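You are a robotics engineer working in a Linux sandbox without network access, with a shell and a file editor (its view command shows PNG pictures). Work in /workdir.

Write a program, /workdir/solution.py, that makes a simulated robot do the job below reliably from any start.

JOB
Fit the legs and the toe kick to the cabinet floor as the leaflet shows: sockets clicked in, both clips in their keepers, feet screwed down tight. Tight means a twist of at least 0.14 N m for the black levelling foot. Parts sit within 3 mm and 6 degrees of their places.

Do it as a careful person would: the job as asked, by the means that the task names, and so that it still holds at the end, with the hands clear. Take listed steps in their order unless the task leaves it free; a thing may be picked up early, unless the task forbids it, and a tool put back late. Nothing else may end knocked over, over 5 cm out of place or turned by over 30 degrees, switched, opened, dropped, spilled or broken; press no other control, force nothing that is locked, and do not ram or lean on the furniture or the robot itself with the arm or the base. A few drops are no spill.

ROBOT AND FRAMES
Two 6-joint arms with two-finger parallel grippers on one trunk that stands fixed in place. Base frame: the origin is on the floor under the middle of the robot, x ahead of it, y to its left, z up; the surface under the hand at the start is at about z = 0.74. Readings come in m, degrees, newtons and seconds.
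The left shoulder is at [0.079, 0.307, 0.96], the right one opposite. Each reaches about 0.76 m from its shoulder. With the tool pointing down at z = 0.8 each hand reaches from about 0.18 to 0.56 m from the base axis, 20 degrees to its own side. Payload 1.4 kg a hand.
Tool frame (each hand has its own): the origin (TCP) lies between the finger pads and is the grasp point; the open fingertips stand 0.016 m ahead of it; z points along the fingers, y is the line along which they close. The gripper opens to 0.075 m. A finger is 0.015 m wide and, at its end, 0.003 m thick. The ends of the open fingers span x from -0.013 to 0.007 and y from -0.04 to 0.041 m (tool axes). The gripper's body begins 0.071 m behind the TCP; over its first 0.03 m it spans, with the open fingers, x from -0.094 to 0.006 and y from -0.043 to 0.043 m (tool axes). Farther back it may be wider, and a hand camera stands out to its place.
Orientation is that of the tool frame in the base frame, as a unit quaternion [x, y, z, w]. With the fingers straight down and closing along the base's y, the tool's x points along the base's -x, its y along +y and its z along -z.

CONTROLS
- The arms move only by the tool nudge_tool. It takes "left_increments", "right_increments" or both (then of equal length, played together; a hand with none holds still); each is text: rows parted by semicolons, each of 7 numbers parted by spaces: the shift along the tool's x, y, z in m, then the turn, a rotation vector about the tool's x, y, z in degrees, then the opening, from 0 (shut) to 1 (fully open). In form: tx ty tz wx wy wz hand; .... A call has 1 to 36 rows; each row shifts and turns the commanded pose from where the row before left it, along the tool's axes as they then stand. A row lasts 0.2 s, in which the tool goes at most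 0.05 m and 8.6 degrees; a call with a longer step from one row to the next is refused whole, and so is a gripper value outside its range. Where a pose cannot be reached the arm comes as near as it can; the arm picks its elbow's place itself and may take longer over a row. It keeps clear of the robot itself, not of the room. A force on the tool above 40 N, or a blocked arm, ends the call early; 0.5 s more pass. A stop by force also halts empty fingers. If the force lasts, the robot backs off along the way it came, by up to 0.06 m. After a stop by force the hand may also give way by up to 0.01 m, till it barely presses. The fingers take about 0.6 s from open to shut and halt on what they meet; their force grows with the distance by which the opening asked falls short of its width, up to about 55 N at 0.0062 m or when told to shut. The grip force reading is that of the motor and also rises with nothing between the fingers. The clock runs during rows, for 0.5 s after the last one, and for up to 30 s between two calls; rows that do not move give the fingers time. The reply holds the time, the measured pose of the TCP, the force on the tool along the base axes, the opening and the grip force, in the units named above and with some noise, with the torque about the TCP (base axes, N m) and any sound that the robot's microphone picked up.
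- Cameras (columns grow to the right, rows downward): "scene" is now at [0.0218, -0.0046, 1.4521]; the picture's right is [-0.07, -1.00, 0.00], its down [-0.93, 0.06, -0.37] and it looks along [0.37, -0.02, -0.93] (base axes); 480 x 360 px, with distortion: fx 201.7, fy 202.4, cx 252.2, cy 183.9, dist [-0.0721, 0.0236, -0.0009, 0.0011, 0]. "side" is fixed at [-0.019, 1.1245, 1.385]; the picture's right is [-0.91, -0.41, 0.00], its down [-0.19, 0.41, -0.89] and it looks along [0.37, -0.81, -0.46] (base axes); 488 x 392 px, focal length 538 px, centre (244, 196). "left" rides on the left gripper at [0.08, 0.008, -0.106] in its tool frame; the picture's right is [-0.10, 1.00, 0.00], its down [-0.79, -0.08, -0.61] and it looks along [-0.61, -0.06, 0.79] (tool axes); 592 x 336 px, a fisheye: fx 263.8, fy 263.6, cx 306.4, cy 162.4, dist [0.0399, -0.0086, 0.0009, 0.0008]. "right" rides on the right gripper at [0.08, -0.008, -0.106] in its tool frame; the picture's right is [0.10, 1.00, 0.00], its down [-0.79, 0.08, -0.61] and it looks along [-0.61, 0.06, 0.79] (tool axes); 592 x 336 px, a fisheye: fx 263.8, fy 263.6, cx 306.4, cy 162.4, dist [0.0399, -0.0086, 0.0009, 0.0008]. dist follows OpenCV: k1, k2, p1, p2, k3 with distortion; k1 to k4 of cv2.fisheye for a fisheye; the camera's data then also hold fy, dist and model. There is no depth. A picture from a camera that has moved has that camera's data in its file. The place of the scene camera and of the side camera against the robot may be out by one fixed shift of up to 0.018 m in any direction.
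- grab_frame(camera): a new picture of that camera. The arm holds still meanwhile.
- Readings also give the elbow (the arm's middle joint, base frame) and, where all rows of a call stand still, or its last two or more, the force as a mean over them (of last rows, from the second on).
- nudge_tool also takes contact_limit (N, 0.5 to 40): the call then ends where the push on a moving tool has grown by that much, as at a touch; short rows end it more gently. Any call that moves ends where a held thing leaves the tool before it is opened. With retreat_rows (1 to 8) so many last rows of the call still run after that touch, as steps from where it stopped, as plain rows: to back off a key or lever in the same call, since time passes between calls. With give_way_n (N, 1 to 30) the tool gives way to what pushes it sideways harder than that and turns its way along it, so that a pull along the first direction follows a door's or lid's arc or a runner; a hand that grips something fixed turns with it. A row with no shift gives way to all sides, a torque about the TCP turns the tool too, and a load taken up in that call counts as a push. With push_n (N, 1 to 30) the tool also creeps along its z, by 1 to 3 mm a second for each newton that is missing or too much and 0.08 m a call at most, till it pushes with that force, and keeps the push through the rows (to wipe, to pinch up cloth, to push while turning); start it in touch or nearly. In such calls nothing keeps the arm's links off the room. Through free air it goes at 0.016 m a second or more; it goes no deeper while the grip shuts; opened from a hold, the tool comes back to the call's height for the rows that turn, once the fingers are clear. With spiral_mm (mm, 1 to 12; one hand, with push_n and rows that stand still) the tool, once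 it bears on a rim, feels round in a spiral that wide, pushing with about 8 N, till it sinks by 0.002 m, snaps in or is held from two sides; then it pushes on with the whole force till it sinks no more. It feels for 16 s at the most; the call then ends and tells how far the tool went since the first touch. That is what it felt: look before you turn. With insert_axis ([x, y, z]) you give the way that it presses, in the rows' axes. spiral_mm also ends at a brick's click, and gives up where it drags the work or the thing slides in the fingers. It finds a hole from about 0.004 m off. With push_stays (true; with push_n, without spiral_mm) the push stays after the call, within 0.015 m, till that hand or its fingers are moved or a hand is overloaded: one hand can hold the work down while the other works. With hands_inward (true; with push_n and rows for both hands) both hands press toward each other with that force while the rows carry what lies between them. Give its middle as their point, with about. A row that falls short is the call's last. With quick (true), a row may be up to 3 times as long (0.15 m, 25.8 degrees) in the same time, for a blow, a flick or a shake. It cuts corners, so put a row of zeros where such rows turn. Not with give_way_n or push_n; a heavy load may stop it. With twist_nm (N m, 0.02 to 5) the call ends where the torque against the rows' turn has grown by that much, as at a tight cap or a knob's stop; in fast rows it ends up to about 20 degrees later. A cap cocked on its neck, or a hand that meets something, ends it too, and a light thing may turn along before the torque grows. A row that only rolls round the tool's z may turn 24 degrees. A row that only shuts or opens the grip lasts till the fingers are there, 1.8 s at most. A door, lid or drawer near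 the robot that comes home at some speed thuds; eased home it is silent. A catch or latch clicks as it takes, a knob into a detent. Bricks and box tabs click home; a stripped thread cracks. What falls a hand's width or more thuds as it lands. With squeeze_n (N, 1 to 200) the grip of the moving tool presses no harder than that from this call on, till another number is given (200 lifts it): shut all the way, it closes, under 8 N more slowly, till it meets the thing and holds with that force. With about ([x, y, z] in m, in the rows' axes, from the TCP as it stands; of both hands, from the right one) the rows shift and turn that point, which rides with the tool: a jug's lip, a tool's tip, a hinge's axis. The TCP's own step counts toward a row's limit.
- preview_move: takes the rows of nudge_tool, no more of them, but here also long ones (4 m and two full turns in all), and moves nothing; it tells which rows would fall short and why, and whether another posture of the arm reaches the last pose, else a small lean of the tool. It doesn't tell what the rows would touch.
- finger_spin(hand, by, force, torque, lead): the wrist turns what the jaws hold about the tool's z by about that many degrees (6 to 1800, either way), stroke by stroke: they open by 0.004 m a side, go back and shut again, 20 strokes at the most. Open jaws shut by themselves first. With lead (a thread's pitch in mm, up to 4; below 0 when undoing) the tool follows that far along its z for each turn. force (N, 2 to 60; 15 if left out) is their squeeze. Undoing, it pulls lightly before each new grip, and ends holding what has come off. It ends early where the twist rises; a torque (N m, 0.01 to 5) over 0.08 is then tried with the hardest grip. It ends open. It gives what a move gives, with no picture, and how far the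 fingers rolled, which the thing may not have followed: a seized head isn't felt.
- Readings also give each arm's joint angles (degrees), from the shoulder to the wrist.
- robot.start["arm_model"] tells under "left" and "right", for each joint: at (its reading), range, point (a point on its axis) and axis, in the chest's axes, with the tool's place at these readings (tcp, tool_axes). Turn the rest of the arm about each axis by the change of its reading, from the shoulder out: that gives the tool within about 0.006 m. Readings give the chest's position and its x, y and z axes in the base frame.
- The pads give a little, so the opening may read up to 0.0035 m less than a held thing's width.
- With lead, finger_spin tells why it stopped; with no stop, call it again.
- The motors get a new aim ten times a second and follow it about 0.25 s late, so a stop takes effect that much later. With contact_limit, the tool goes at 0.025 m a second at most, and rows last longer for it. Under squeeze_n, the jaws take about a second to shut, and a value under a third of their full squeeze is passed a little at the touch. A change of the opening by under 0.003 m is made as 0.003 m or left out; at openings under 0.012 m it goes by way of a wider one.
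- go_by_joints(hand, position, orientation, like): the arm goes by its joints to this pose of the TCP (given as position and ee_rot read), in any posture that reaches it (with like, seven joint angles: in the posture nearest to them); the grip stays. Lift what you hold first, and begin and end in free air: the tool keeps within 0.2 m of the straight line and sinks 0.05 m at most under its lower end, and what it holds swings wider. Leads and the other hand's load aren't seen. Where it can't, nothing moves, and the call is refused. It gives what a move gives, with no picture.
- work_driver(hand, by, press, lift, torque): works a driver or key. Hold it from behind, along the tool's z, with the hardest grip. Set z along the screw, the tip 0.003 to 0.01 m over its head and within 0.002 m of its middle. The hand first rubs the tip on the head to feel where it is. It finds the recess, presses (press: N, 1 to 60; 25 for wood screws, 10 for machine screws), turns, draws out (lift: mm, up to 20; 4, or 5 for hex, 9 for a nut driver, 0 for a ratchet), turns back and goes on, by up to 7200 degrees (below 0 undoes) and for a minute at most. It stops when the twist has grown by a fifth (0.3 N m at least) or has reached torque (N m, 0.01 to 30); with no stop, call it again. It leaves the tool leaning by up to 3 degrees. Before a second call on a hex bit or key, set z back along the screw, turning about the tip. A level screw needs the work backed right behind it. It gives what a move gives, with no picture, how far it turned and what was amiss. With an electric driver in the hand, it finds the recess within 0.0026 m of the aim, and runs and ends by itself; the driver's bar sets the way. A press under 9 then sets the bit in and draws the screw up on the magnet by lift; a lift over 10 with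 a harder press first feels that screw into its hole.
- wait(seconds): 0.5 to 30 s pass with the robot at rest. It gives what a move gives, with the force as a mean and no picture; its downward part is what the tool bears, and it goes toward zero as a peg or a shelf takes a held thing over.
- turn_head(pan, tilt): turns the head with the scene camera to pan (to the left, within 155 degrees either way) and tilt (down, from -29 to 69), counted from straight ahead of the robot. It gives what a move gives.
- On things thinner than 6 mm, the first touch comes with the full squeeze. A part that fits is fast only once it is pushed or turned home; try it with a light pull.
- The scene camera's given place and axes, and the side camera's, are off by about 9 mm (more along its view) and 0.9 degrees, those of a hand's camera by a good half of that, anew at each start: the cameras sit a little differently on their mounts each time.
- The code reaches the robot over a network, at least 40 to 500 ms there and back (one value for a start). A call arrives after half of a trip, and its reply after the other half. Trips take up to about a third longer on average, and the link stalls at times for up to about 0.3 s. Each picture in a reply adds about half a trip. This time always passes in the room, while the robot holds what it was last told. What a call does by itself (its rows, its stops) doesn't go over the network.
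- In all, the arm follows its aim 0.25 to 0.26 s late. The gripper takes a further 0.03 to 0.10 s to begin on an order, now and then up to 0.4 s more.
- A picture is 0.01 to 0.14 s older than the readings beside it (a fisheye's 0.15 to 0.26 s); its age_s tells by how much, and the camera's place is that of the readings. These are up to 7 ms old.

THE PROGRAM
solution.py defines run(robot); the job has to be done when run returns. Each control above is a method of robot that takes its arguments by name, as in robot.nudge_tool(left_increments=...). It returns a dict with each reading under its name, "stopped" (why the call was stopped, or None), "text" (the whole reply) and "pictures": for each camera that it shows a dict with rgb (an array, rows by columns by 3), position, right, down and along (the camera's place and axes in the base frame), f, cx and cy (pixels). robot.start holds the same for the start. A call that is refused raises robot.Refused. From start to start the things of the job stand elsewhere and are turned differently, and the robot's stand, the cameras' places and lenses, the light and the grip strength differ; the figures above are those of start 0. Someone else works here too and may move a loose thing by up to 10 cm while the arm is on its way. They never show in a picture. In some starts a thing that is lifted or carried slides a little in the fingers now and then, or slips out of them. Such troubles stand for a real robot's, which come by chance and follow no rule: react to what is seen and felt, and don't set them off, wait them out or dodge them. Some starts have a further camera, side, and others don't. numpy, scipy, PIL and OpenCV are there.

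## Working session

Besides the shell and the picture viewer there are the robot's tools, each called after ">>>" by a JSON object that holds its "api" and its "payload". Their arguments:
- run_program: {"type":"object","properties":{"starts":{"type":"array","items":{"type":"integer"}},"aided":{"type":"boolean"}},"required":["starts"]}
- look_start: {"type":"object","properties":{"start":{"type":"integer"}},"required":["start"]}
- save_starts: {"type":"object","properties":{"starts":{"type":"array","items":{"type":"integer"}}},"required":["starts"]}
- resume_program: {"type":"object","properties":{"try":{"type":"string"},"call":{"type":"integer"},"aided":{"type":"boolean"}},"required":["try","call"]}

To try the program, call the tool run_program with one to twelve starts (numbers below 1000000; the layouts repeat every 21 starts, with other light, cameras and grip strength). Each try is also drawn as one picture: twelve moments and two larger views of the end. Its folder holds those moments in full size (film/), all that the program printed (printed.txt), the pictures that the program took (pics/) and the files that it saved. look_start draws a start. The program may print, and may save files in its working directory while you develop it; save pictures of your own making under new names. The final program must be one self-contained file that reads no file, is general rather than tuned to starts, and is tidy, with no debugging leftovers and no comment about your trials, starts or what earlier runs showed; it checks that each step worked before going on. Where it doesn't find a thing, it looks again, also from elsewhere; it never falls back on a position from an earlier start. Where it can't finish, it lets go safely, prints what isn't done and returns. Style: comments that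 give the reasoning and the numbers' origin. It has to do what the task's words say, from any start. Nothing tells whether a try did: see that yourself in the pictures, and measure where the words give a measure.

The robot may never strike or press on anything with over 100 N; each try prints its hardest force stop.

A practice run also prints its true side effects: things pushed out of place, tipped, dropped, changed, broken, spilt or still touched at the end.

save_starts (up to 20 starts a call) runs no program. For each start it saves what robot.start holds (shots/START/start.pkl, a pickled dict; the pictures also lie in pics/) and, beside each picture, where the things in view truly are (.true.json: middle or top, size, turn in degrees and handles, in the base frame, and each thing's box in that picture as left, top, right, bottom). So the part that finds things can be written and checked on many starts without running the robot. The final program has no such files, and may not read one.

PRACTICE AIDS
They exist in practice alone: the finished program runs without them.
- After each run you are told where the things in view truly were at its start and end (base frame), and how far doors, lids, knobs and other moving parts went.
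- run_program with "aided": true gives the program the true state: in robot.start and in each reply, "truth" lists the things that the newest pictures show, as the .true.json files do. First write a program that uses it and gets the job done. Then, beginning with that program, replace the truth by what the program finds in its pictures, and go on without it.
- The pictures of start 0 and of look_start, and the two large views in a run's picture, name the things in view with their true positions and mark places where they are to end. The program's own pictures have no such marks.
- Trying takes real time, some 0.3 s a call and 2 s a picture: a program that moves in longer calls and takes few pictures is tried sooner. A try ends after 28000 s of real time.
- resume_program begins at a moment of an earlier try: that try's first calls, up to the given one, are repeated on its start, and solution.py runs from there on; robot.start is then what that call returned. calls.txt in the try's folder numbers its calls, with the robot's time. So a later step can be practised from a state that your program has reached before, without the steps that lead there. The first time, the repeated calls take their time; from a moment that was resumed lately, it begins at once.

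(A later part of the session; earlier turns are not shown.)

```bash
cd /workdir && cat src/p5_world.py
```

```text
# ------------------------------------------------------------------------------- calibration

class Calibration:
    """A Kalman filter over all that is off: for each arm its base, its joints' fixed errors,
    their errors that come and go with the posture, and the camera's mount; the head camera's
    mount; and the panel's pose. It also stands for the panel as the holder of fitted parts."""

    SIZE = 60
    FIXED = {"left": slice(0, 6), "right": slice(24, 30)}
    PASSING = {"left": slice(6, 12), "right": slice(30, 36)}
    BASE = {"left": slice(12, 18), "right": slice(36, 42)}
    MOUNT = {"left": slice(18, 24), "right": slice(42, 48), "scene": slice(48, 54)}
    PLACE = slice(54, 60)
    # Degrees. The task gives 2 to 6 at the fingertips; nearly all of it sits in the wrist.
    FIXED_SPREAD = np.array([0.5, 0.6, 0.6, 3, 3, 3])
    PASSING_SPREAD = np.array([0.07, 0.1, 0.1, 0.18, 0.18, 0.18])

    def __init__(self):
        self.x, self.P, self.panel = np.zeros(self.SIZE), np.zeros((self.SIZE,) * 2), None
        self.last_joints = {}
        for name in SIDES:
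            self.restart(self.FIXED[name], np.diag(self.FIXED_SPREAD ** 2))
            self.restart(self.PASSING[name], np.diag(self.PASSING_SPREAD ** 2))
            self.restart(self.BASE[name], spread((12, 4, 4), (0.4, 0.5, 0.2)))
            self.restart(self.MOUNT[name], spread((3, 3, 6), 0.4))
        self.restart(self.MOUNT["scene"], spread((9, 9, 14), 0.9))

    def restart(self, part, cov):
        self.x[part] = self.P[part] = self.P[:, part] = 0
        self.P[part, part] = cov

    def set_panel(self, X):
        self.panel = X
        self.restart(self.PLACE, spread((20, 20, 1), (0.1, 0.1, 3)))

    def loosen_panel(self, millimetres, degrees):
        self.P[self.PLACE, self.PLACE] += spread((millimetres, millimetres, 0), (0, 0, degrees))

    @property
    def pose(self):
        return self.panel @ twist(self.x[self.PLACE])

    def offsets(self, name, x=None):
        x = self.x if x is None else x
        return x[self.FIXED[name]] + x[self.PASSING[name]]

    def base(self, name, x=None):
        at = shoulder(SIDES[name])
        return shift(at) @ twist((self.x if x is None else x)[self.BASE[name]]) @ shift(-at)

    def correction(self, name, q, x=None):
        """What turns a pose as read into the true one."""
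        read, true = tool_at(SIDES[name], [q, q + self.offsets(name, x)])
        return self.base(name, x) @ true @ inverse(read)

    def mounted(self, view, x=None):
        return view.given @ twist((self.x if x is None else x)[self.MOUNT[view.name]])

    def camera(self, view, x=None):
        if view.name not in SIDES:
            return self.mounted(view, x)
        return self.correction(view.name, view.joints, x) @ self.mounted(view, x)

    def panel_in(self, view, x):
        return inverse(self.camera(view, x)) @ self.panel @ twist(x[self.PLACE])

    def base_in(self, view, x):
        return inverse(self.camera(view, x))

    def tool_in(self, view, x=None):
        return inverse(self.mounted(view, x)) @ view.tool

    def moved(self, name, q):
        """The passing errors are forgotten over some 30 degrees of travel."""
        keep = np.exp(-0.02 - norm(q - self.last_joints.get(name, q)) / 30)
        part = self.PASSING[name]
        self.last_joints[name] = q
        self.x[part] *= keep
        self.P[part] *= keep
        self.P[:, part] *= keep
        self.P[part, part] += (1 - keep ** 2) * np.diag(self.PASSING_SPREAD ** 2)

    def strained(self, name):
        """Under load the joints give way behind their sensors, by up to a degree."""
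        self.P[self.PASSING[name], self.PASSING[name]] += np.diag((5 * self.PASSING_SPREAD) ** 2)

    def linear(self, predict, view, x):
        X, H = predict(view, x), np.zeros((6, self.SIZE))
        parts = [table[view.name] for table in (self.FIXED, self.PASSING, self.BASE, self.MOUNT)
                 if view.name in table]
        for k in np.r_[(*parts, self.PLACE)]:
            D = inverse(X) @ predict(view, x + 1e-6 * np.eye(self.SIZE)[k])
            H[:, k] = D[[0, 1, 2, 2, 0, 1], [3, 3, 3, 1, 2, 0]] / 1e-6
        return X, H

    def expect(self, predict, view):
        """The pose in the camera that predict gives, and its covariance."""
        X, H = self.linear(predict, view, self.x)
        return X, H @ self.P @ H.T

    def learn(self, predict, view, fit):
        # Neighbouring edge points share their errors, hence half the information and a floor.
        noise = np.linalg.inv(fit.info / 2 + np.eye(6)) + spread_in(spread(0.15, 0.04), fit.X)
        x = self.x
        for _ in range(3):
            X, H = self.linear(predict, view, x)
            gain = self.P @ H.T @ np.linalg.inv(H @ self.P @ H.T + noise)
            before, x = x, self.x + gain @ (untwist(inverse(X) @ fit.X) + H @ (x - self.x))
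            if np.abs(H @ (x - before)).max() < 0.005:
                break
        rest = np.eye(self.SIZE) - gain @ H
        self.x, self.P = x, rest @ self.P @ rest.T + gain @ noise @ gain.T
        view.pose = self.camera(view)


# ------------------------------------------------------------------------------- height maps
# Seen from above, in cells of 2 mm; rows run along x.

CELL, MAP_CORNER, MAP_SHAPE = 0.002, np.array([-0.1, -0.85]), (575, 850)
MAP_XY = MAP_CORNER + CELL * np.stack(np.indices(MAP_SHAPE), -1)
# The slab that carries the arms; it can overhang the table.
PLATFORM = Shape([box((-74, 166), (-430, 430), (797, 857), BLACK)], DARK)


def cells(points):
    k = ((points[..., :2] - MAP_CORNER) / CELL + 0.5).astype(np.int32)
    return np.clip(k[..., 0], 0, MAP_SHAPE[0] - 1), np.clip(k[..., 1], 0, MAP_SHAPE[1] - 1)


def largest(mask):
    _, labels, stats, _ = cv2.connectedComponentsWithStats(mask.astype(np.uint8))
    return labels == 1 + stats[1:, cv2.CC_STAT_AREA].argmax() if len(stats) > 1 else labels > 0


def filled(mask):
    """The convex hull of a mask."""
    out = np.zeros(mask.shape, np.uint8)
    if mask.any():
        cv2.fillConvexPoly(out, cv2.convexHull(cv2.findNonZero(mask.astype(np.uint8))), 1)
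    return out > 0


def stamp(heights, shape, X):
    """Raise a height map to the tops of a shape's solids."""
    for solid in shape.solids:
        points = carry(X, solid.points)
        hull = cv2.convexHull(np.stack(cells(points)[::-1], -1))
        x, y, w, h = cv2.boundingRect(hull)
        patch = cv2.fillConvexPoly(np.zeros((h, w), np.float32), hull - np.int32([x, y]),
                                   float(points[:, 2].max()))
        np.maximum(heights[y:y + h, x:x + w], patch, out=heights[y:y + h, x:x + w])


class Obstacles:
    """A height map, widened by each of some clearances."""

    CLEARANCES = (0.002, 0.004, 0.008, 0.014, 0.022)

    def __init__(self, heights):
        self.maps = []
        for step in np.diff((0,) + self.CLEARANCES):
            heights = cv2.dilate(heights, disc(round(step / CELL)))
            self.maps.append(heights)

    def level(self, points, margin):
        """How many of the clearances each cloud keeps while it stays a margin above the map."""
        rows, columns = cells(points)
        flat, z = rows * MAP_SHAPE[1] + columns, points[..., 2] - margin
        level, alive = np.zeros(len(points), int), np.arange(len(points))
        for heights in self.maps:
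            alive = alive[(z[alive] > heights.ravel()[flat[alive]]).all(-1)]
            level[alive] += 1
        return level


# ------------------------------------------------------------------------------------- scene

class Scene:
    """What is known of the table, and the ways to learn it from pictures."""

    def __init__(self, robot):
        self.robot, self.calibration = robot, Calibration()
        self.arms, self.things, self.mats = {}, [], {}
        self.mat = self.fixed = None

    @property
    def panel(self):
        return self.calibration.pose

    def loose(self, kind=None):
        return [t for t in self.things if t.holder is None and kind in (None, t.kind)]

    def missing(self):
        return [k for k in (*SMALL_KINDS, BOARDS) if sum(t.kind is k for t in self.things) < k.count]

    def heights(self, without=()):
        heights = self.fixed.copy()
        stamp(heights, PANEL, self.panel)
        for thing in self.things:
            if thing not in without and thing.holder in (None, self.calibration):
                stamp(heights, thing.kind.shape, thing.pose)
        return heights

    def support(self, point):
        """Height of the level on which a thing at this point would rest."""
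        x, y, _ = np.abs(carry(inverse(self.panel), point))
        return self.panel[2, 3] if x < 0.19 and y < 0.12 else TABLE

    def picture(self, name):
        view = View(self.robot.grab_frame(camera=name)["pictures"][name], self.mats.get(name))
        view.name, self.mats[name] = name, view.mat
        if name in SIDES:
            arm = self.arms[name]
            view.joints, view.tool, view.width = arm.joints, arm.read_pose, arm.width
            self.calibration.moved(name, arm.joints)
        view.pose = self.calibration.camera(view)
        return view

    def bodies(self, view, without=(), hand=True):
        """All that is known to stand in a picture, posed in its camera's frame."""
        posed = [(PLATFORM, LEVEL)] + [(t.kind.shape, t.pose) for t in self.things if t not in without]
        if self.calibration.panel is not None and PANEL not in without:
            posed.append((PANEL, self.panel))
        posed = [(shape, inverse(view.pose) @ X) for shape, X in posed]
        if view.name in SIDES:
            tool = self.calibration.tool_in(view)
            posed.append((HOUSING, tool))
            posed += [(FINGERS[s], tool @ shift([0, s * view.width / 2, 0])) for s in FINGERS if hand]
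        return [(shape, X) for shape, X in posed if carry(X, shape.middle)[2] > -shape.radius]

    # -- calibrating

    def see_fingers(self, view):
        """The fingers' place in the picture tells how the camera sits on its mount."""
        X, cov = self.calibration.expect(self.calibration.tool_in, view)
        fit = best_fit(view, finger_pair(view.width), X, cov + spread(0.3, 0.1), [(HOUSING, X)], 10)
        if fit.quality > 0.45:
            self.calibration.learn(self.calibration.tool_in, view, fit)

    def see_platform(self, view):
        """The robot's own platform tells how the head camera sits."""
        X, cov = self.calibration.expect(self.calibration.base_in, view)
        fit = max((Fit(view, PLATFORM, X, 1.5 * cov, seed=seed) for seed in range(8)), key=lambda f: f.score)
        if fit.quality > 0.5:
            self.calibration.learn(self.calibration.base_in, view, fit)

    def fit_panel(self, view, slack=(0.3, 0.05)):
        X, cov = self.calibration.expect(self.calibration.panel_in, view)
        cov = 1.5 * cov + spread((slack[0], slack[0], 0.3), (0.05, 0.05, slack[1]))
        return best_fit(view, PANEL, X, cov, self.bodies(view, [PANEL]), 5, enough=0.55)

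    def see_panel(self, view):
        """Calibrate on the panel, allowing for a shove if it is not where it was."""
        for slack in ((0.3, 0.05), (4, 1.5)):
            fit = self.fit_panel(view, slack)
            if fit.outline.weight.sum() < 40:
                return False
            if fit.quality > 0.45 and fit.score > 0.4:
                if slack[0] > 1:
                    self.calibration.loosen_panel(*slack)
                self.calibration.learn(self.calibration.panel_in, view, fit)
                return True
        return False

    # -- the whole table, from the head

    def from_above(self, view, layer, z):
        """A layer of the picture as a map of the level z."""
        uv = view.show(np.dstack([MAP_XY, np.full(MAP_SHAPE, z)])).astype(np.float32)
        return cv2.remap(layer.astype(np.float32), uv, None, cv2.INTER_LINEAR)

    def map_mat(self, view):
        """The mat, and the leaflet: the large white area that reaches into it from behind."""
        green = np.uint8(self.from_above(view, view.classes[MAT], TABLE) > 0.5)
        green = cv2.morphologyEx(green, cv2.MORPH_OPEN, disc(6))
        mat = filled(green & largest(cv2.dilate(green, disc(30))))
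        # It may go on for some 6 cm where the platform hides it.
        hidden = self.from_above(view, view.cover([(PLATFORM, inverse(view.pose))], 3), TABLE) > 0.5
        mat |= hidden & np.roll(mat, -30, 0)
        white = (self.from_above(view, view.classes[WHITE], TABLE) > 0.5) & mat & (MAP_XY[..., 0] > 0.4)
        self.leaflet = np.uint8(filled(largest(cv2.morphologyEx(np.uint8(white), cv2.MORPH_CLOSE, disc(3)))))
        self.mat = cv2.erode(np.uint8(mat), disc(5)) > cv2.dilate(self.leaflet, disc(3))

    def find_panel(self, view):
        """The best match of a wooden rectangle, then the way round that suits its holes."""
        wood = self.from_above(view, view.classes[WOOD], TABLE + PANEL_THICKNESS) * self.mat
        wood, matches = wood[::2, ::2].astype(np.float32), []
        for heading in range(0, 180, 3):
            x, y, _ = np.abs(carry(rot(2, -heading), grid((-240, 240), (-240, 240), (0, 0), 4))).T
            outside = np.maximum(x - 0.19, y - 0.12).reshape(121, 121)
            match = cv2.filter2D(wood, -1, np.float32(np.where(outside < 0, 1, -1.0 * (outside < 0.016))))
            matches.append((match.max(), heading, np.unravel_index(match.argmax(), match.shape)))
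        _, heading, cell = max(matches)
        X = shift([*MAP_XY[::2, ::2][cell], TABLE + PANEL_THICKNESS]) @ rot(2, heading)
        holes = mm(*((x + peg, y, 0) for x, y in SOCKET_PLACES for peg in (-24, 24)))
        cov, others = spread((4, 4, 8), (0.7, 0.7, 1.5)), self.bodies(view, [PANEL, *self.loose()])
        fit = best_fit(view, PANEL, inverse(view.pose) @ X, cov, others)
        half = min(rot(2, [0, 180]), key=lambda R: lookup(view.tone, view.pixels(carry(fit.X @ R, holes)))[:, 0].sum())
        fit = best_fit(view, PANEL, fit.X @ half, cov, others)
        if fit.quality < 0.35:
            raise Trouble("the panel is not to be seen")
        self.calibration.set_panel(X @ half)
        self.calibration.learn(self.calibration.panel_in, view, fit)

    def map_fixtures(self, view):
        """Heights of what never moves: the table, the wooden holders, leaflet and platform."""
        self.fixed = np.full(MAP_SHAPE, TABLE, np.float32)
        wood = view.classes[WOOD] * ~view.cover(self.bodies(view, self.loose(SOCKETS) + self.loose(FEET)), 3)
        wood = ((self.from_above(view, wood, TABLE + 0.012) > 0.5) & self.mat).astype(np.uint8)
        wood = cv2.morphologyEx(cv2.morphologyEx(wood, cv2.MORPH_OPEN, disc(3)), cv2.MORPH_CLOSE, disc(13))
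        # The sockets' rack is broad and 14 mm high, the feet's channel narrow and 19 mm.
        rack = cv2.dilate(cv2.morphologyEx(wood, cv2.MORPH_OPEN, disc(14)), disc(8))
        self.fixed += wood * np.where(rack, 0.014, 0.019)
        # The leaflet leans back by about 35 degrees and is 0.25 m high.
        behind = np.cumsum(cv2.dilate(self.leaflet, disc(2)), 0) * CELL
        behind = np.where(behind > 0, np.cumsum(behind > 0, 0) * CELL, 0)
        self.fixed += np.where(behind > 0, np.minimum(0.02 + 1.7 * behind, 0.3), 0)
        stamp(self.fixed, PLATFORM, LEVEL)

    # -- single things

    def see(self, view, thing, slack, least=0.42):
        """Measure a thing near its known pose. True if the picture bears it out."""
        guess = inverse(view.pose) @ thing.pose
        cov = thing.cov + slack
        fit = best_fit(view, thing.kind.shape, guess, cov, self.bodies(view, [thing]), 3)
        # The board is glossy and takes on the colours around it.
        if fit.score < least or fit.support < 15 or fit.colours()[0] < (0.3 if thing.kind is BOARDS else 0.6):
            return False
        thing.put(view.pose @ fit.X)
        thing.cov = fit.narrowed(cov)
        thing.seen_from, thing.seen_in = norm(fit.X[:3, 3]), view
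        return True

    def see_standing(self, view, thing, millimetres, degrees):
        """Measure a thing that is known to stand upright on the table or the panel."""
        X = thing.pose
        thing.put(shift([*X[:2, 3], self.support(X[:3, 3])]) @ rot(2, thing.heading))
        thing.cov[2:5] = thing.cov[:, 2:5] = 0
        return self.see(view, thing, spread((millimetres, millimetres, 0.5), (0.15, 0.15, degrees)), 0.5)

    def in_view(self, view, thing):
        """The share of a thing that nothing known hides and that lies inside the picture."""
        points = carry(inverse(view.pose) @ thing.pose, thing.kind.points)
        clear = cast(self.bodies(view, [thing]), unit(points))[0] > norm(points) - 0.003
        return (clear & view.inside(view.pixels(points)) & (points[:, 2] > 0)).mean()

    def resting_slack(self, thing, millimetres, degrees):
        """Doubt about a resting thing: mostly in its place and heading."""
        return spread_in(spread((millimetres, millimetres, 1.5), (1, 1, degrees)),
                         inverse(upright(thing.pose)))

    def review(self, view, near=0.42):
        """Measure again the loose things in plain view, forget those that are not there, and
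        find those that are missing."""
        for thing in sorted(self.loose(), key=lambda t: norm(t.middle - view.pose[:3, 3])):
            distance = norm(thing.middle - view.pose[:3, 3])
            shown = self.in_view(view, thing) if distance < near else 0
            if thing.kind is BOARDS:
                if shown > 0.2:
                    self.see_standing(view, thing, 3, 1)
            # Kind and rest are decided anew whenever the camera has come much nearer.
            elif shown > 0.8 and (distance < 0.7 * thing.seen_from
                                  or not self.see(view, thing, self.resting_slack(thing, 2.5, 3), 0.5)):
                self.things.remove(thing)
        self.find(view, SMALL_KINDS, near)
        # A leg, foot or clip that seems nearly upright is so exactly, as nothing could prop it.
        for thing in self.loose():
            if thing.seen_in is view and thing.kind in (LEGS, FEET, CLIPS) and tilt(thing.pose) < 9:
                middle = thing.kind.shape.middle
                thing.put(shift(thing.middle) @ rot(2, thing.heading) @ shift(-middle))

    def find(self, view, kinds, near):
        """Explain the blobs of these kinds' colours that no known thing accounts for."""
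        uv = np.dstack(np.meshgrid(*(np.arange(1.5, n, 4) for n in view.size)))
        ground = view.on_level(uv, TABLE + 0.015)
        allowed = self.mat[cells(ground)] & view.inside(uv, 0) & (norm(ground - view.pose[:3, 3]) < near + 0.15)
        allowed = np.kron(allowed, np.ones((4, 4), bool)) \
            & ~view.cover(self.bodies(view, [] if kinds == (BOARDS,) else [PANEL]), 2)
        tried = np.zeros_like(allowed)
        likeness = np.max([view.likeness(k.shape) for k in kinds], 0)
        for _ in range(24):
            mask = cv2.morphologyEx(np.uint8((likeness > 0.5) & allowed & ~tried), cv2.MORPH_OPEN,
                                    disc(3 if view.fisheye else 1))
            blob = largest(mask)
            if not blob.any():
                return
            centre = np.argwhere(blob).mean(0)[::-1]
            reach = norm(view.on_level(centre, TABLE + 0.02) - view.pose[:3, 3])
            # The smallest part, a clip on its side, shows some 900 square mm.
            small = blob.sum() * (reach / view.focal[0]) ** 2 < 4e-4
            thing = None if small or reach > near else self.explain(view, blob, allowed, kinds)
            if thing is None:
                tried |= blob
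                continue
            thing.seen_in = view
            self.add(thing)
            allowed &= ~view.cover([(thing.kind.shape, inverse(view.pose) @ thing.pose)], 2)
            if kinds == (BOARDS,):
                return

    def add(self, thing):
        """Two things cannot share a place; and one too many means that another has gone."""
        for old in self.loose():
            if norm(old.middle - thing.middle) < (0.06 if old.seen_from > 0.6 > thing.seen_from
                                                  and old.kind is thing.kind else 0.025):
                self.things.remove(old)
        self.things.append(thing)

    def explain(self, view, blob, allowed, kinds):
        """The kind and resting pose that best explain a blob, or a part of it."""
        x, y, w, h = cv2.boundingRect(np.uint8(blob))
        centre, to_camera = np.argwhere(blob).mean(0)[::-1], inverse(view.pose)
        floor = self.support(view.on_level(centre, TABLE + 0.03))
        others, fits = self.bodies(view), []
        for kind in kinds:
            shape, likeness = kind.shape, view.likeness(kind.shape)
            if (likeness[blob] > 0.7).mean() < 0.15:
                continue
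            pixels = view.focal[0] / norm(view.on_level(centre, floor + 0.04) - view.pose[:3, 3])
            half = int(1.25 * shape.radius * pixels) + 2
            votes = np.pad((2 * likeness - 1) * allowed, half).astype(np.float32)
            window, matches = votes[y:y + h + 2 * half, x:x + w + 2 * half], []
            for R, unusual in kind.poses(3 if kind is BOARDS else 15):
                middle = carry(R, shape.middle)

                def pose_at(uv):
                    return shift(view.on_level(uv, floor + middle[2]) - middle) @ R

                template = view.silhouette(shape, to_camera @ pose_at(centre), centre - half, (2 * half + 1,) * 2)
                match = cv2.matchTemplate(window, np.float32(template), cv2.TM_CCORR)
                _, most, _, at = cv2.minMaxLoc(match)
                matches.append((most / blob.sum() - unusual, unusual, pose_at(np.add(at, (x, y)) * 1.0)))
            chosen = []
            for value, unusual, X in sorted(matches, key=lambda m: -m[0]):
                if len(chosen) < 4 and all(min(gap(X @ S, Y)[1] for S in kind.alike) > 22 for Y in chosen):
                    chosen.append(X)
                    fits.append((value, unusual, kind, X))
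        best = None
        for value, unusual, kind, X in sorted(fits, key=lambda f: -f[0])[:7]:
            turn = 2 if kind is BOARDS else 7
            cov = spread_in(spread((3, 3, 4), (2, 2, turn)), inverse(upright(X) @ shift(kind.shape.middle)))
            fit = Fit(view, kind.shape, to_camera @ X, cov, others, 3)
            share, shown, shading = fit.colours()
            mask = view.silhouette(kind.shape, fit.X) * allowed
            value = ((2 * view.likeness(kind.shape) - 1) * mask).sum() / blob.sum()
            value = 0.7 * value + fit.score + 0.5 * share + 0.3 * shading - unusual
            if fit.score > 0.42 and share > 0.7 and shown > 0.55 and fit.support > 10 + 15 * view.fisheye \
                    and (best is None or value > best[0]):
                best = value, Thing(kind, view.pose @ fit.X, fit.narrowed(cov), norm(fit.X[:3, 3]))
```

```bash
cd /workdir && cat src/p6_arm.py src/p7_survey.py src/p8_plan.py
```

```text
# -------------------------------------------------------------------------------------- arms

# N m per radian, from the joints' deflection under known loads.
STIFFNESS = np.array([330, 330, 370, 13.5, 13, 8])


class Arm:
    """One arm. Aim is the pose last commanded and read_pose the one that the motors tell;
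    pose is where the tool truly is, as far as the calibration knows."""

    def __init__(self, name, scene):
        self.name, self.side, self.scene = name, SIDES[name], scene
        self.read(scene.robot.start)
        self.aim, self.opening, self.lead = self.read_pose, FULL_OPENING, np.zeros(6)

    def read(self, reply):
        def value(key):
            return np.array(reply[f"{self.name}_{key}"], float)

        self.read_pose = shift(value("position"))
        self.read_pose[:3, :3] = Rotation.from_quat(value("ee_rot")).as_matrix()
        q, s = value("joint angles"), self.side
        self.joints = np.array([-s * q[0], q[1], q[3], q[4], s * (q[5] - 90), s * q[6]])
        self.width, self.force = float(value("gripper_width")), value("force")

    @property
    def pose(self):
        return self.scene.calibration.correction(self.name, self.joints) @ self.read_pose

    def joints_at(self, M):
        """The joint readings at which the tool truly is at M."""
        calibration = self.scene.calibration
        return joints_for(self.side, inverse(calibration.base(self.name)) @ M) - calibration.offsets(self.name)

    def pose_at(self, q):
        calibration = self.scene.calibration
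        return calibration.base(self.name) @ tool_at(self.side, q + calibration.offsets(self.name))

    def call(self, control, **arguments):
        reply = getattr(self.scene.robot, control)(**arguments)
        for arm in self.scene.arms.values():
            arm.read(reply)
        return reply

    def send(self, aims, opening=None, rest=0, **options):
        """Command these poses in turn, then some rows of rest. The reply's "short" tells
        whether the call ended early."""
        self.opening = self.opening if opening is None else min(opening, FULL_OPENING)
        steps, last = [], self.aim
        for aim in aims:
            distance, angle = gap(last, aim)
            # A row may go 0.05 m and 8.6 degrees.
            for pose in between(last, aim, 1 + int(max(distance / 0.04, angle / 8))):
                steps.append(untwist(inverse(last) @ pose))
                last = pose
        steps += [np.zeros(6)] * rest
        for k in range(0, len(steps), 36):
            rows = "; ".join("%.5f %.5f %.5f %.3f %.3f %.3f %.4f"
                             % (*d[:3], *np.degrees(d[3:]), self.opening / FULL_OPENING)
                             for d in steps[k:k + 36])
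            reply = self.call("nudge_tool", **{self.name + "_increments": rows}, **options)
            reply["short"] = bool(reply["stopped"]) or "out of reach" in reply["text"]
            if reply["short"]:
                last = self.read_pose
                break
        self.aim = last
        return reply

    def as_read(self, M):
        return inverse(self.scene.calibration.correction(self.name, self.joints_at(M))) @ M

    def follow(self, poses, opening=None, rest=1):
        """Go through true poses in free air."""
        reply = self.send([self.as_read(M) for M in poses], opening, rest)
        if reply["short"]:
            raise Trouble(f"the {self.name} arm was stopped on its way: {reply['stopped'] or 'out of reach'}")

    def off(self, goal, point):
        """What is missing to a goal: the shift of a point of the tool, and the turn (base axes)."""
        pose = self.pose
        return np.r_[carry(goal, point) - carry(pose, point), untwist(goal @ inverse(pose))[3:]]

    def nudged(self, motion, point):
        """The aim after such a motion."""
        centre = carry(self.aim, point)
        return shift(centre) @ twist(motion) @ shift(-centre) @ self.aim

    def settle(self, goal, point=PAD, within=0.001, degrees=1.0, tries=6):
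        """Friction leaves the tool millimetres from its aim: move the aim until it is there."""
        for _ in range(tries):
            off = self.off(goal, point)
            if norm(off[:2]) < within and abs(off[2]) < 0.0015 and np.degrees(norm(off[3:])) < degrees:
                return True
            if self.send([self.nudged(off, point)], rest=1)["short"]:
                break
        return False

    def anchor(self, pose):
        """Note how far the aim has to lead, against friction and weight, to be at this true pose."""
        self.lead = joints_for(self.side, self.aim) - self.joints_at(pose)

    def bent(self, pose, point, force, torque=(0, 0, 0)):
        """The aim at which the soft joints, held at a true pose, exert a force at a point of the
        tool and a torque (base axes)."""
        q = self.joints_at(pose)
        bend = jacobian(self.side, q, point).T @ np.r_[force, torque] / STIFFNESS
        return tool_at(self.side, q + self.lead + np.degrees(bend))

    def work(self, point, moves, opening=None, rest=1, **options):
        """Go through true poses, each with the loads that the tool is to exert there."""
        return self.send([self.bent(pose, point, *loads) for pose, *loads in moves], opening, rest, **options)

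    # -- finding a way

    @property
    def load(self):
        return next((thing for thing in self.scene.things if thing.holder is self), None)

    def points(self, opening):
        """Points of the hand and of what it holds, in the tool frame."""
        if self.load is None:
            return hand_points(opening)
        return np.vstack([hand_points(self.width), carry(self.load.X, self.load.kind.points)])

    def clearance(self, tools, opening, obstacles):
        """The level of clearance that the empty hand has at each of these poses."""
        hand = hand_points(opening)
        # The robot keeps clear of its platform by its own readings, not by the truth.
        x, _, z = carry(tool_at(self.side, self.joints_at(tools)), hand).T
        edge, _, top = PLATFORM.points.max(0)
        return obstacles.level(carry(tools, hand), 0.001) * ~((x < edge + 0.001) & (z < top)).any(0)

    def route(self, goal, opening):
        """A way up and out of the present pose, across by the joints, and down to the goal."""
        obstacles = Obstacles(self.scene.heights())
        points = np.vstack([self.points(opening), self.points(self.opening)])

        def ways_out(M):
            outward = unit((M[:3, 3] - shoulder(self.side)) * [1, 1, 0])
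            for up, out in itertools.product((0, 0.025, 0.05, 0.08, 0.12, 0.17, 0.23),
                                             (0, -0.04, -0.09, -0.15, 0.04, 0.09)):
                way = np.array(between(M, shift(up * UP + out * outward) @ M, 6 if up or out else 1))
                q = self.joints_at(way)
                # Straight up nothing can be in the way.
                if joint_room(q).min() > min(1, joint_room(self.joints_at(M)) - 0.01) and (
                        not out or obstacles.level(carry(way, points), 0.004).min() >= 2):
                    yield up + 1.5 * abs(out), list(way), q[-1]

        pairs = sorted(itertools.product(ways_out(self.pose), list(ways_out(goal))),
                       key=lambda pair: pair[0][0] + pair[1][0])
        for margin, level in ((0.025, 5), (0.012, 3)):
            for (_, up, first), (_, down, last) in pairs:
                across = self.pose_at(np.linspace(first, last, 3 + int(np.abs(last - first).max() / 2)))
                if obstacles.level(carry(across, points), margin).min() >= level:
                    return thinned([self.pose, *up, *across, *down[::-1], goal])
        raise Trouble(f"no free way for the {self.name} hand")

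    def travel(self, goal, opening=None):
        """Go to a pose in free air; the other arm gets out of the way first."""
        for other in self.scene.arms.values():
            if other is not self and gap(goal, self.home)[0] > 0.01:
                other.park()
        opening = self.opening if opening is None else opening
        self.follow(self.route(goal, opening), opening, rest=2)

    @property
    def home(self):
        """Beside the robot, out of the head camera's view of the table."""
        return hand_pose((0.16, 0.52 * self.side, 1.0), 60 * self.side, 0)

    def park(self):
        if gap(self.pose, self.home)[0] > 0.04:
            self.travel(self.home)

    def view_point(self, point, distance, heading=None):
        """Go where the tool points at a place from a distance. That puts the place into the
        half of the picture that the fingers leave free."""
        headings, pitches, nearer = (a.ravel() for a in np.meshgrid(
            np.arange(-180, 180, 15), np.arange(-20, 61, 10), (0, 0.05, 0.1, 0.16)))
        poses = hand_pose(point, headings, pitches) @ shift(np.outer(distance + nearer, -UP))
        q = self.joints_at(poses)
        cost = (pitches / 40) ** 2 + 12 * nearer + np.abs(q[:, 4]) / 60 + (
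            np.abs(q[:, 5]) / 200 if heading is None else np.abs(q[:, 5] - heading) / 15)
        fit = np.flatnonzero(joint_room(q) > 6)
        fit = fit[Obstacles(self.scene.heights()).level(carry(poses[fit], self.points(FULL_OPENING)), 0.03) == 5]
        if not len(fit):
            raise Trouble(f"the {self.name} camera cannot get a view")
        self.travel(poses[fit[cost[fit].argmin()]], None if self.load else FULL_OPENING)


def thinned(poses):
    """As few of the poses as keep the steps within a row's length; corners stay."""
    kept = [poses[0]]
    for before, pose, after in zip(poses, poses[1:], poses[2:]):
        distance, angle = gap(kept[-1], after)
        so_far, on = pose[:3, 3] - kept[-1][:3, 3], after[:3, 3] - pose[:3, 3]
        if distance > 0.035 or angle > 7.5 or (min(norm(so_far), norm(on)) > 0.001
                                               and unit(so_far) @ unit(on) < 0.8):
            kept.append(pose)
    return kept[1:] + [poses[-1]]


# ------------------------------------------------------------------------------------ survey

class Survey(Scene):
    """The scene together with the arms that go and look at it."""

    def __init__(self, robot):
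        super().__init__(robot)
        self.arms = {name: Arm(name, self) for name in SIDES}

    def look(self, arm):
        view = self.picture(arm.name)
        self.see_panel(view)
        self.review(view)
        return view

    def overview(self):
        for arm in self.arms.values():
            arm.park()
        return self.picture("scene")

    def begin(self):
        # The hands start well above the table and go outward and back from there.
        for arm in self.arms.values():
            ends = joints_for(arm.side, np.array([arm.aim, arm.home]))
            arm.follow(thinned(tool_at(arm.side, np.linspace(*ends, 30))))
        self.robot.turn_head(pan=0, tilt=62)
        view = self.picture("scene")
        self.see_platform(view)
        self.map_mat(view)
        self.find_panel(view)
        self.map_fixtures(view)
        for arm in self.arms.values():
            self.calibrate(arm)
        # Now that the hands have placed the panel, the head's picture can be placed by it.
        view.pose = self.calibration.camera(view)
        self.map_mat(view)
        self.find(view, (BOARDS,), 2)
        self.find(view, SMALL_KINDS, 2)
        self.map_fixtures(view)
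        for arm in reversed(self.arms.values()):
            self.inspect(arm)

    def calibrate(self, arm):
        """Views of the panel with the wrist turned three ways sort out the joints' errors."""
        for roll in (0, 70, -70):
            arm.view_point(self.panel[:3, 3] + mm(-30, 60 * arm.side, 0), 0.19, roll)
            view = self.picture(arm.name)
            self.see_fingers(view)
            self.see_panel(view)

    def inspect(self, arm):
        """Take a closer look at what only the head has seen on this arm's side."""
        for _ in range(8):
            rough = [t for t in self.loose() if t.seen_from > 0.6 and t.kind is not BOARDS
                     and t.middle[1] * arm.side > 0]
            if not rough:
                return
            thing = min(rough, key=lambda t: norm(t.middle - arm.pose[:3, 3]))
            near = [t.middle for t in rough if norm(t.middle - thing.middle) < 0.16]
            arm.view_point(np.mean(near, 0), 0.16)
            self.look(arm)
            if thing in self.things:
                thing.seen_from = 0.59


# ---------------------------------------------------------------------------------- planning

HOVER = 0.05
# By how much the fingers stand wider than the part as they come and go.
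GAPE = 0.014
# The cost of keeping none, one, ... all of the clearances from the things around.
CROWDING = np.array([np.inf, 5, 1.6, 0.6, 0.2, 0])


class Access:
    """For a part at a pose: what each grasp (columns) costs each arm (rows), and its tool pose."""

    def __init__(self, arms, kind, pose, obstacles, lift=HOVER):
        self.pose = pose
        tools = pose @ kind.alike[:, None] @ kind.grasps
        lean = 180 - tilt(tools)
        costs = np.full((len(arms),) + lean.shape, np.inf)
        for cost, arm in zip(costs, arms):
            near = np.nonzero(lean < 62)
            q = arm.joints_at(tools[near])
            room = np.minimum(joint_room(q), joint_room(arm.joints_at(shift(lift * UP) @ tools[near])))
            # The wrist is soft, so a leaning tool presses badly; at the end of a range it
            # cannot correct its place.
            value = (lean[near] / 30) ** 2 + 6 / np.maximum(room, 1) + (q[:, 5] / 200) ** 2
            for width in np.unique(kind.widths):
                k = np.flatnonzero((room > 2) & (kind.widths[near[1]] == width))
                chosen = near[0][k], near[1][k]
                cost[chosen] = value[k] + CROWDING[arm.clearance(tools[chosen], width + GAPE, obstacles)]
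        self.costs = costs.min(1)
        self.tools = tools[costs.argmin(1), np.arange(len(kind.grasps))]


class Move:
    """One pick and place: the tool's poses at both ends, and where the part is to be."""

    def __init__(self, arms, thing, start, target, costs):
        self.index = np.unravel_index(costs.argmin(), costs.shape)
        self.thing, self.arm, self.cost = thing, arms[self.index[0]], costs[self.index]
        self.pick, self.place, self.target = start.tools[self.index], target.tools[self.index], target.pose
        self.width = thing.kind.widths[self.index[1]]
        self.final = False


class Planner(Survey):
    def seats(self, kind):
        """Poses of the fitted parts in the panel's frame."""
        if kind is BOARDS:
            return [shift(mm(0, -99.8, 0))]
        height = {SOCKETS: 0, LEGS: 6, CLIPS: 22, FEET: 84 - 14.6}[kind]
        return [shift(mm(x, y, height)) for x, y in SOCKET_PLACES[-kind.count:]]

    def spots(self, thing, heights):
        """Free, level places where a part can be put down to be taken in another way."""
        kind, found = thing.kind, []
        floor = np.where(self.mat, heights, 9).astype(np.float32)
        points = grid((200, 640), (-480, 480), (0, 0), 20)
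        for R in rot(2, np.arange(0, 360 / len(kind.alike), 15 if kind is BOARDS else 45)):
            R, taken = R @ kind.rests[0][0], []
            outline = carry(R, kind.points)[::3]
            around = np.vstack([outline + step for step in grid((-14, 14), (-14, 14), (0, 0), 14)])
            under = floor[cells(points[:, None] + around)]
            # The middle of the table first, as both hands reach it.
            for k in sorted(np.flatnonzero(np.ptp(under, axis=1) < 0.002),
                            key=lambda k: norm(points[k] - [0.38, 0, 0])):
                if under[k].max() < self.support(points[k]) + 0.002 and len(taken) < 14 \
                        and all(norm(points[k] - p) > 0.085 for p in taken):
                    taken.append(points[k])
                    found.append(shift(points[k] + self.support(points[k]) * UP) @ R)
        return found

    def plan(self, kind, seat):
        """The first move of the cheapest way to bring one of the loose parts to its seat."""
        arms = list(self.arms.values())
        goal = Access(arms, kind, seat, Obstacles(self.heights()), kind.stroke + 0.025)
        to_go = 2 * goal.costs + np.where(kind.costs > 1, np.inf, kind.costs)
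        if not np.isfinite(to_go).any():
            raise Trouble(f"no hand reaches the seat of the {kind.name}")
        starts, moves = {}, []
        for thing in self.loose(kind):
            # A part that is measured as sunk into the table shows that the table is that much lower.
            sunk = max(0, TABLE - carry(thing.pose, kind.shape.points)[:, 2].min())
            start = starts[thing] = Access(arms, kind, thing.pose, Obstacles(self.heights([thing]) - sunk))
            # A hand that already hovers over a part keeps to its plan unless another is far better.
            for costs, tools, arm in zip(start.costs, start.tools, arms):
                costs += np.minimum(norm((shift(HOVER * UP) @ tools - arm.pose)[:, :3].reshape(-1, 12)
                                         * np.tile([1, 1, 1, 10], 3)), 1)
            moves.append(Move(arms, thing, start, goal, start.costs + to_go))
            moves[-1].final = True
        if moves and min(move.cost for move in moves) < to_go.min() + 5:
            return min(moves, key=lambda move: move.cost)

        # Putting a part down on the way costs 4; twice is the most that is planned for.
        for thing, start in starts.items():
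            if not np.isfinite(start.costs).any():
                continue
            heights = self.heights([thing])
            obstacles = Obstacles(heights)
            stages = [Access(arms, kind, X, obstacles) for X in self.spots(thing, heights)]
            onward = to_go
            for _ in range(2):
                values = [stage.costs + kind.costs + 4 + (stage.costs + onward).min() for stage in stages]
                onward = np.min([to_go, *values], 0)
            moves += [Move(arms, thing, start, stage, start.costs + value) for stage, value in zip(stages, values)]
            if min(move.cost for move in moves) < to_go.min() + 10:
                break
        if not moves or not np.isfinite(min(move.cost for move in moves)):
            raise Trouble(f"no {kind.name} can be taken")
        return min(moves, key=lambda move: move.cost)
```

```bash
cd /workdir && cat src/p9_job.py; cat e3.py; cat e1.py e2.py e4.py
```

```text
# --------------------------------------------------------------------------------------- job

class Job(Planner):
    def approach(self, kind, seat):
        """Hover, look and plan anew, until a picture from right above bears the plan out."""
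        view = None
        for _ in range(8):
            move = self.plan(kind, self.panel @ seat)
            hover = shift(HOVER * UP) @ move.pick
            distance, angle = gap(move.arm.pose, hover)
            if view is not None and move.thing.seen_in is view and distance < 0.02 and angle < 20:
                return move
            move.arm.travel(hover, FULL_OPENING)
            view = self.look(move.arm)
        raise Trouble(f"no good view of a {kind.name}")

    def grasp(self, move, lift=HOVER):
        arm, thing = move.arm, move.thing
        obstacles = Obstacles(self.heights([thing]))
        # As wide as the things around allow; the robot judges its way by the present opening.
        openings = np.minimum(move.width + GAPE * np.array([2.5, 2, 1.5, 1]), FULL_OPENING)
        levels = [min(3, arm.clearance(move.pick[None], w, obstacles)[0]) for w in openings]
        arm.send([], openings[np.argmax(levels)], rest=2)
        # The tool rests up to a centimetre off its aim, so it settles before the tips pass the top.
        above = 0.006 + carry(thing.pose, thing.kind.points)[:, 2].max() - carry(move.pick, FINGER_POINTS)[:, 2].min()
        arm.settle(shift(above * UP) @ move.pick, within=0.002, degrees=2, tries=3)
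        arm.settle(shift(above / 2 * UP) @ move.pick, tries=1)
        arm.settle(move.pick, within=0.0015, degrees=1.5, tries=4)
        arm.send([], 0, rest=2)
        if abs(arm.width - move.width + 0.0015) > 0.005:
            raise Trouble(f"the fingers closed to {arm.width:.3f} m on the {thing.kind.name}")
        # The pads centre the part and square it up, but leave it free to turn about their line.
        thing.holder, thing.X = arm, inverse(move.pick) @ thing.pose
        thing.cov = spread_in(spread((1.5, 0.7, 1.5), (1.5, 2, 3)), shift(-PAD) @ thing.X)
        if thing.kind is BOARDS:
            # From within its own plane the camera cannot tell the board's height and slope.
            thing.cov = spread_in(spread((0.5, 0.7, 0.5), (0.7, 0.2, 2)), shift(-PAD) @ thing.X)
        arm.follow([shift(h * lift * UP) @ arm.pose for h in (0.2, 0.5, 1)], rest=0)

    def see_load(self, view, thing):
        steady = spread(0.2, 0.15) if thing.kind is BOARDS else spread((0.5, 0.3, 0.5), (0.5, 1, 0.5))
        for slack in (steady, spread((4, 1, 4), (3, 12, 3))):
            if self.see(view, thing, spread_in(slack, shift(-PAD) @ thing.X)):
                return
        raise Trouble(f"the {thing.kind.name} is not in the fingers as it should be")

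    def holding_at(self, thing, target):
        """The tool's pose, near its present one, that brings its load to a target."""
        tools = target @ thing.kind.alike @ inverse(thing.X)
        return min(tools, key=lambda M: gap(M, thing.holder.pose)[1])

    def watch(self, thing):
        """Measure panel and held part in one picture."""
        view = self.picture(thing.holder.name)
        self.see_panel(view)
        self.see_load(view, thing)
        return view

    def line_up(self, thing, target, height, within, degrees=1.0):
        """Bring a held part to a height over a target in the panel's frame."""
        arm = thing.holder
        self.watch(thing)
        goal = self.holding_at(thing, self.panel @ target)
        arm.settle(shift(height * UP) @ goal, thing.tip, within, degrees, tries=5)
        arm.anchor(shift(height * UP) @ goal)
        return goal

    def enter(self, thing, seat, stir):
        """Get a part's tip into the mouth of its seat, and some way in."""
        arm, stroke = thing.holder, thing.kind.stroke
        self.line_up(thing, seat, stroke + 0.007, 0.002)
        for offset in mm((0, 0, 0), (0, 0, 0), (0, 1.5, 0), (0, -1.5, 0), (1.5, 0, 0), (-1.5, 0, 0)):
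            goal = self.line_up(thing, seat @ shift(offset), stroke + 0.0025, 0.0008)

            def at(depth):
                return shift((stroke - depth) * UP) @ goal

            k = np.arange(28)
            down, side = np.interp(k, (0, 17, 27), (7, 2, 7)), np.interp(k, (0, 6, 21, 27), (0.4, 1, 0.9, 0.3)) * stir
            circling = [(at(0), (s * np.cos(a), s * np.sin(a), -f)) for a, s, f in zip(np.radians(60) * k, side, down)]
            arm.work(thing.tip, [(at(0), 0 * UP), (at(0.0015), 0 * UP)] + circling * (stir > 0)
                     + [(at(depth), -3 * UP) for depth in (0.003, 0.006, 0.009)])
            if -arm.off(at(0.009), thing.tip)[2] < 0.003:
                return goal
            arm.work(thing.tip, [(at(depth), 0 * UP) for depth in (0, -0.003, -0.006)])
        raise Trouble(f"the {thing.kind.name} does not find its seat")

    def push_home(self, thing, goal, force):
        """Press ever harder, up to a force. True as soon as a snap is heard."""
        arm, depth = thing.holder, thing.kind.stroke - 0.009
        moves = [(shift(h * UP) @ goal, -3 * UP) for h in np.linspace(depth, 0, 2 + int(depth / 0.006))]
        reached, heard = 3, False
        for asked in range(18, 55, 6):
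            reply = arm.work(thing.tip, moves + [(goal, -f * UP) for f in np.arange(reached, asked + 1, 3)])
            moves, reached, heard = [], asked, "snap" in reply["text"]
            if heard or reply["short"] or arm.force[2] > force:
                break
        arm.work(thing.tip, [(goal, -f * UP) for f in np.linspace(reached, 2, 5)])
        return heard

    def let_go(self, thing, width, holder):
        arm = thing.holder
        arm.send([], width + GAPE, rest=3)
        thing.hand_to(holder)
        arm.follow([shift(h * UP) @ arm.pose for h in (0.01, 0.025, HOVER)], rest=2)

    def lower(self, thing, most):
        """Go down in small steps until the thing is felt to stand."""
        arm, borne = thing.holder, []
        for _ in range(int(most / 0.002)):
            arm.send([shift(-0.002 * UP) @ arm.aim], rest=2)
            borne.append(arm.force[2])
            # The first step only turns the joints' friction round.
            if borne[-1] > min(borne[1:], default=np.inf) + (7 if thing.kind is BOARDS else 4):
                return

    def set_down(self, move):
        arm, thing = move.arm, move.thing
        self.watch(thing)
        arm.settle(shift(0.008 * UP) @ self.holding_at(thing, move.target), thing.tip, 0.003, 2, tries=2)
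        self.lower(thing, 0.022)
        self.let_go(thing, move.width, None)

    def bring(self, kind, seat):
        """Take a part and carry it over its seat, if need be putting it down on the way."""
        for _ in range(4):
            move = self.approach(kind, seat)
            self.grasp(move)
            move.arm.travel(shift((kind.stroke * move.final + 0.025) * UP) @ move.place)
            if move.final:
                return move
            self.set_down(move)
        raise Trouble(f"the {kind.name} cannot be brought to its seat")

    def board_error(self, board):
        """Look at both ends of the board. How far its keepers are off, along it and across."""
        for end in mm((-130, -80, 30), (130, -80, 30)):
            point = carry(self.panel, end)
            arm = self.arms["left" if point[1] > 0 else "right"]
            arm.view_point(point, 0.1)
            view = self.picture(arm.name)
            self.see_panel(view)
            if not self.see_standing(view, board, 0.3, 0.1) and not self.see_standing(view, board, 6, 3):
                raise Trouble("the toe kick is not where it was put")
        keepers = mm((-130, 14, 0), (130, 14, 0))
        return np.abs(carry(board.X, keepers) - carry(self.seats(BOARDS)[0], keepers)).max(0)[:2]

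    def fit_board(self, seat):
        move = self.bring(BOARDS, seat)
        board, height = move.thing, 0.008
        for _ in range(5):
            self.line_up(board, seat, height, 0.002)
            self.line_up(board, seat, height, 0.0004, 0.15)
            self.lower(board, 0.022)
            self.let_go(board, move.width, self.calibration)
            board.cov += spread(2, 1)
            if (self.board_error(board) < [0.0012, 0.0009]).all():
                return
            board.hand_to(None)
            move, height = self.approach(BOARDS, seat), 0.005
            self.grasp(move, 0.01)
        raise Trouble("the toe kick does not stay in its place")

    def seat_clip(self, clip, seat):
        """Slide the ring down its leg; if the tongue lands on the keeper's rim, turn a little."""
        arm, goal = clip.holder, self.enter(clip, seat, 2.5)
        arm.work(clip.tip, [(shift(h * UP) @ goal, -UP) for h in (0.045, 0.035, 0.025, 0.017)], rest=0)
        for turn in (0, 2, -2, 4, -4):
            turned = goal @ clip.X @ rot(2, turn) @ inverse(clip.X)
            arm.work(clip.tip, [(shift(h * UP) @ turned, -f * UP)
                                for h, f in ((0.015, 0), (0.011, 1), (0.008, 1), (0.005, 1), (0.002, 2), (0, 3))], rest=2)
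            if -arm.off(goal, clip.tip)[2] < 0.004:
                return
            arm.work(clip.tip, [(shift(h * UP) @ turned, 0 * UP) for h in (0.01, 0.016)])
        raise Trouble("the clip's tongue does not go into its keeper")
def Tz(A,r): return r[A.name+'_ft_torque'][2]
@guarded
def run(robot):
    S=resumed(robot,'028_start8',417)
    seat=S.seats(FEET)[2]
    m=S.bring(FEET,seat); A,t=m.arm,m.thing; log('>> width',A.width); checkpoint(S)
    goal=S.line_up(t,seat,0.022,0.002); goal=S.line_up(t,seat,0.018,0.0006); S.lower(t,0.02); S.watch(t); checkpoint(S)
    G=inverse(t.X); F0=goal@t.X; h=(t.pose[2,3]-F0[2,3]); tip=t.tip
    def M(phi,h): return shift(h*UP)@F0@rot(2,phi)@G
    ph=np.arange(-352,353,8.); q=A.joints_at(M(ph,0.005)); ok=joint_room(q)>8; i=j=44
    while ok[i-1]: i-=1
    while ok[j+1]: j+=1
    lo,hi=ph[i],ph[j]; log('>> range',lo,hi); phi=0
    for k in range(12):
        way=np.arange(phi,lo-1,-7.5)
        r=A.work(tip,[(M(p,h+(p-phi)/360*0.0025),-(4 if k==0 else 2)*UP) for p in way],twist_nm=0.12,squeeze_n=15 if k==0 else 8)
        now=np.degrees(untwist(inverse(M(lo,0)@t.X)@A.pose@inverse(G))[5])+lo; h+=(now-phi)/360*0.0025
        log('>> stroke',k,'%.0f'%now,'h%.1f'%(h*1000),fmt(inverse(M(now,0))@A.pose),'F',A.force,'T',r[A.name+'_ft_torque'],A.width,r[A.name+'_grasp_force'])
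        r=A.work(tip,[(M(now,h),0*UP)],0.064,rest=3); t.put(shift(h*UP)@F0) if t.holder is not A else None
        if t.holder is A: t.hand_to(S.calibration)
        A.work(tip,[(M(p,h),0*UP) for p in np.linspace(now,hi,2+int((hi-now)/7.5))],rest=1); phi=hi
        A.settle(M(hi,h),tip,0.001,tries=2); A.anchor(M(hi,h))
        v=S.picture(A.name); S.see_panel(v); S.see(v,t,spread(1,1),0.3); log('>> view',Dev.pics,'q%.2f'%Dev.last.quality,rel(t,seat))
        if now>lo+10 and h<0.003: break
        A.send([],0,rest=2,squeeze_n=8)
    checkpoint(S)
    A.send([],0,rest=2,squeeze_n=200)
    out=[]
    for p in np.arange(hi,hi-100,-2.):
        r=A.work(tip,[(M(p,h),0*UP)],rest=2); out.append('%.0f:%.1f:%.2f'%(hi-p,hi-np.degrees(untwist(inverse(M(p,0)@inverse(G))@A.pose@inverse(G))[5])-p,Tz(A,r)))
        if 'heard' in r['text'] or abs(Tz(A,r))>2: break
    log('>>',' '.join(out))
def run(robot):
    S=Scene(robot)
    for n in SIDES: S.arms[n]=Arm(n,S)
    data=[]
    for n,pt,hd,pi in(('left',(0.5,0.15,0.92),-15,15),('right',(0.4,-0.2,0.92),40,0)):
        A=S.arms[n]; q0=joints_for(A.side,hand_pose(pt,hd,pi))
        qa=joints_for(A.side,A.aim)
        r=A.send(tool_at(A.side,np.linspace(qa,q0,12)),rest=1)
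        log(r['text'])
        step=np.array([0.12,0.15,0.15,0.4,0.4,0.4]); q=q0.copy()
        for s,rest in [(1,0)]*8+[(0,2)]+[(-1,0)]*10+[(0,2)]+[(1,2)]*10+[(0,2)]:
            q=q+s*step
            r=A.send([tool_at(A.side,q)],rest=rest)
            qm=joints_for(A.side,A.read_pose)
            log(n,s,rest,(q-q0),(qm-q0),A.joints-qm)
            data.append((n,s,q-q0,qm-q0))
        A.send(tool_at(A.side,np.linspace(q,qa,12)),rest=1)
    _pickle.dump(data,open('d.pkl','wb'))
@guarded
def run(robot):
    S=Survey(robot); S.begin(); tr=truth0()
    log('END',panel_versus(S,tr),len(S.things),'; '.join(versus(t,tr) for t in S.things))
    dump(state(S),'survey.gz')
@guarded
def run(robot):
    S=resumed(robot,*{8:('012_start8',53),3:('012_start3',46)}[_ST]); A=S.arms['right']; t=A.load
    seat=min(S.seats(SOCKETS),key=lambda X:norm((S.panel@X)[:3,3]-t.middle))
    def look(tag,strain=False):
        if strain: S.calibration.strained(A.name)
        v=S.picture(A.name); S.see_panel(v); S.see_load(v,t)
    def at(): return carry(inverse(S.panel@seat),t.pose[:3,3])*1000-[-0.2,1,0]
    n=np.arange(33)
    for variant,Fz,L,step in (('dip',np.interp(n,[0,20,32],[7,2,8]),np.interp(n,[0,6,24,32],[1.5,3.5,3,1]),60),
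                         ('ramp',np.interp(n,[0,32],[0,9]),np.interp(n,[0,28,32],[1,4.5,2]),60)):
      for k in range(10):
        if k%3==0: look('pre')
        pt=carry(t.X,-0.011*UP); a=k*2.4; r=(2,3)[k%2]
        goal=S.holding_at(t,S.panel@seat@shift(mm(r*np.cos(a)-0.2,r*np.sin(a)+1,0))); top=shift(0.0135*UP)@goal; touch=shift(0.011*UP)@goal
        A.settle(shift(0.016*UP)@goal,pt,0.001,tries=1); A.settle(top,pt,0.001,tries=3); aim=A.aim; h=at()
        def do(moves,rest=1): drag=joints_for(A.side,aim)-A.joints_at(top); A.send([tool_at(A.side,joints_for(A.side,A.bent(p,pt,f))+drag) for p,f in moves],rest=rest)
        do([(touch,0*UP),(shift(-0.0015*UP)@touch,0*UP)]); l=at(); f=A.force[2]
        do([(touch,[x*np.cos(b),x*np.sin(b),-z]) for b,x,z in zip(np.radians(step)*n,L,Fz)]+[(touch,-9*UP)]); s=at(); g=A.force[2]
        do([(touch,-14*UP)]); log('>>',variant,'hover',h,'landed',l,f,'stirred',s,g,'pressed',at(),A.force[2])
        A.send([shift(0.002*UP)@aim,shift(0.005*UP)@aim],rest=1)
```

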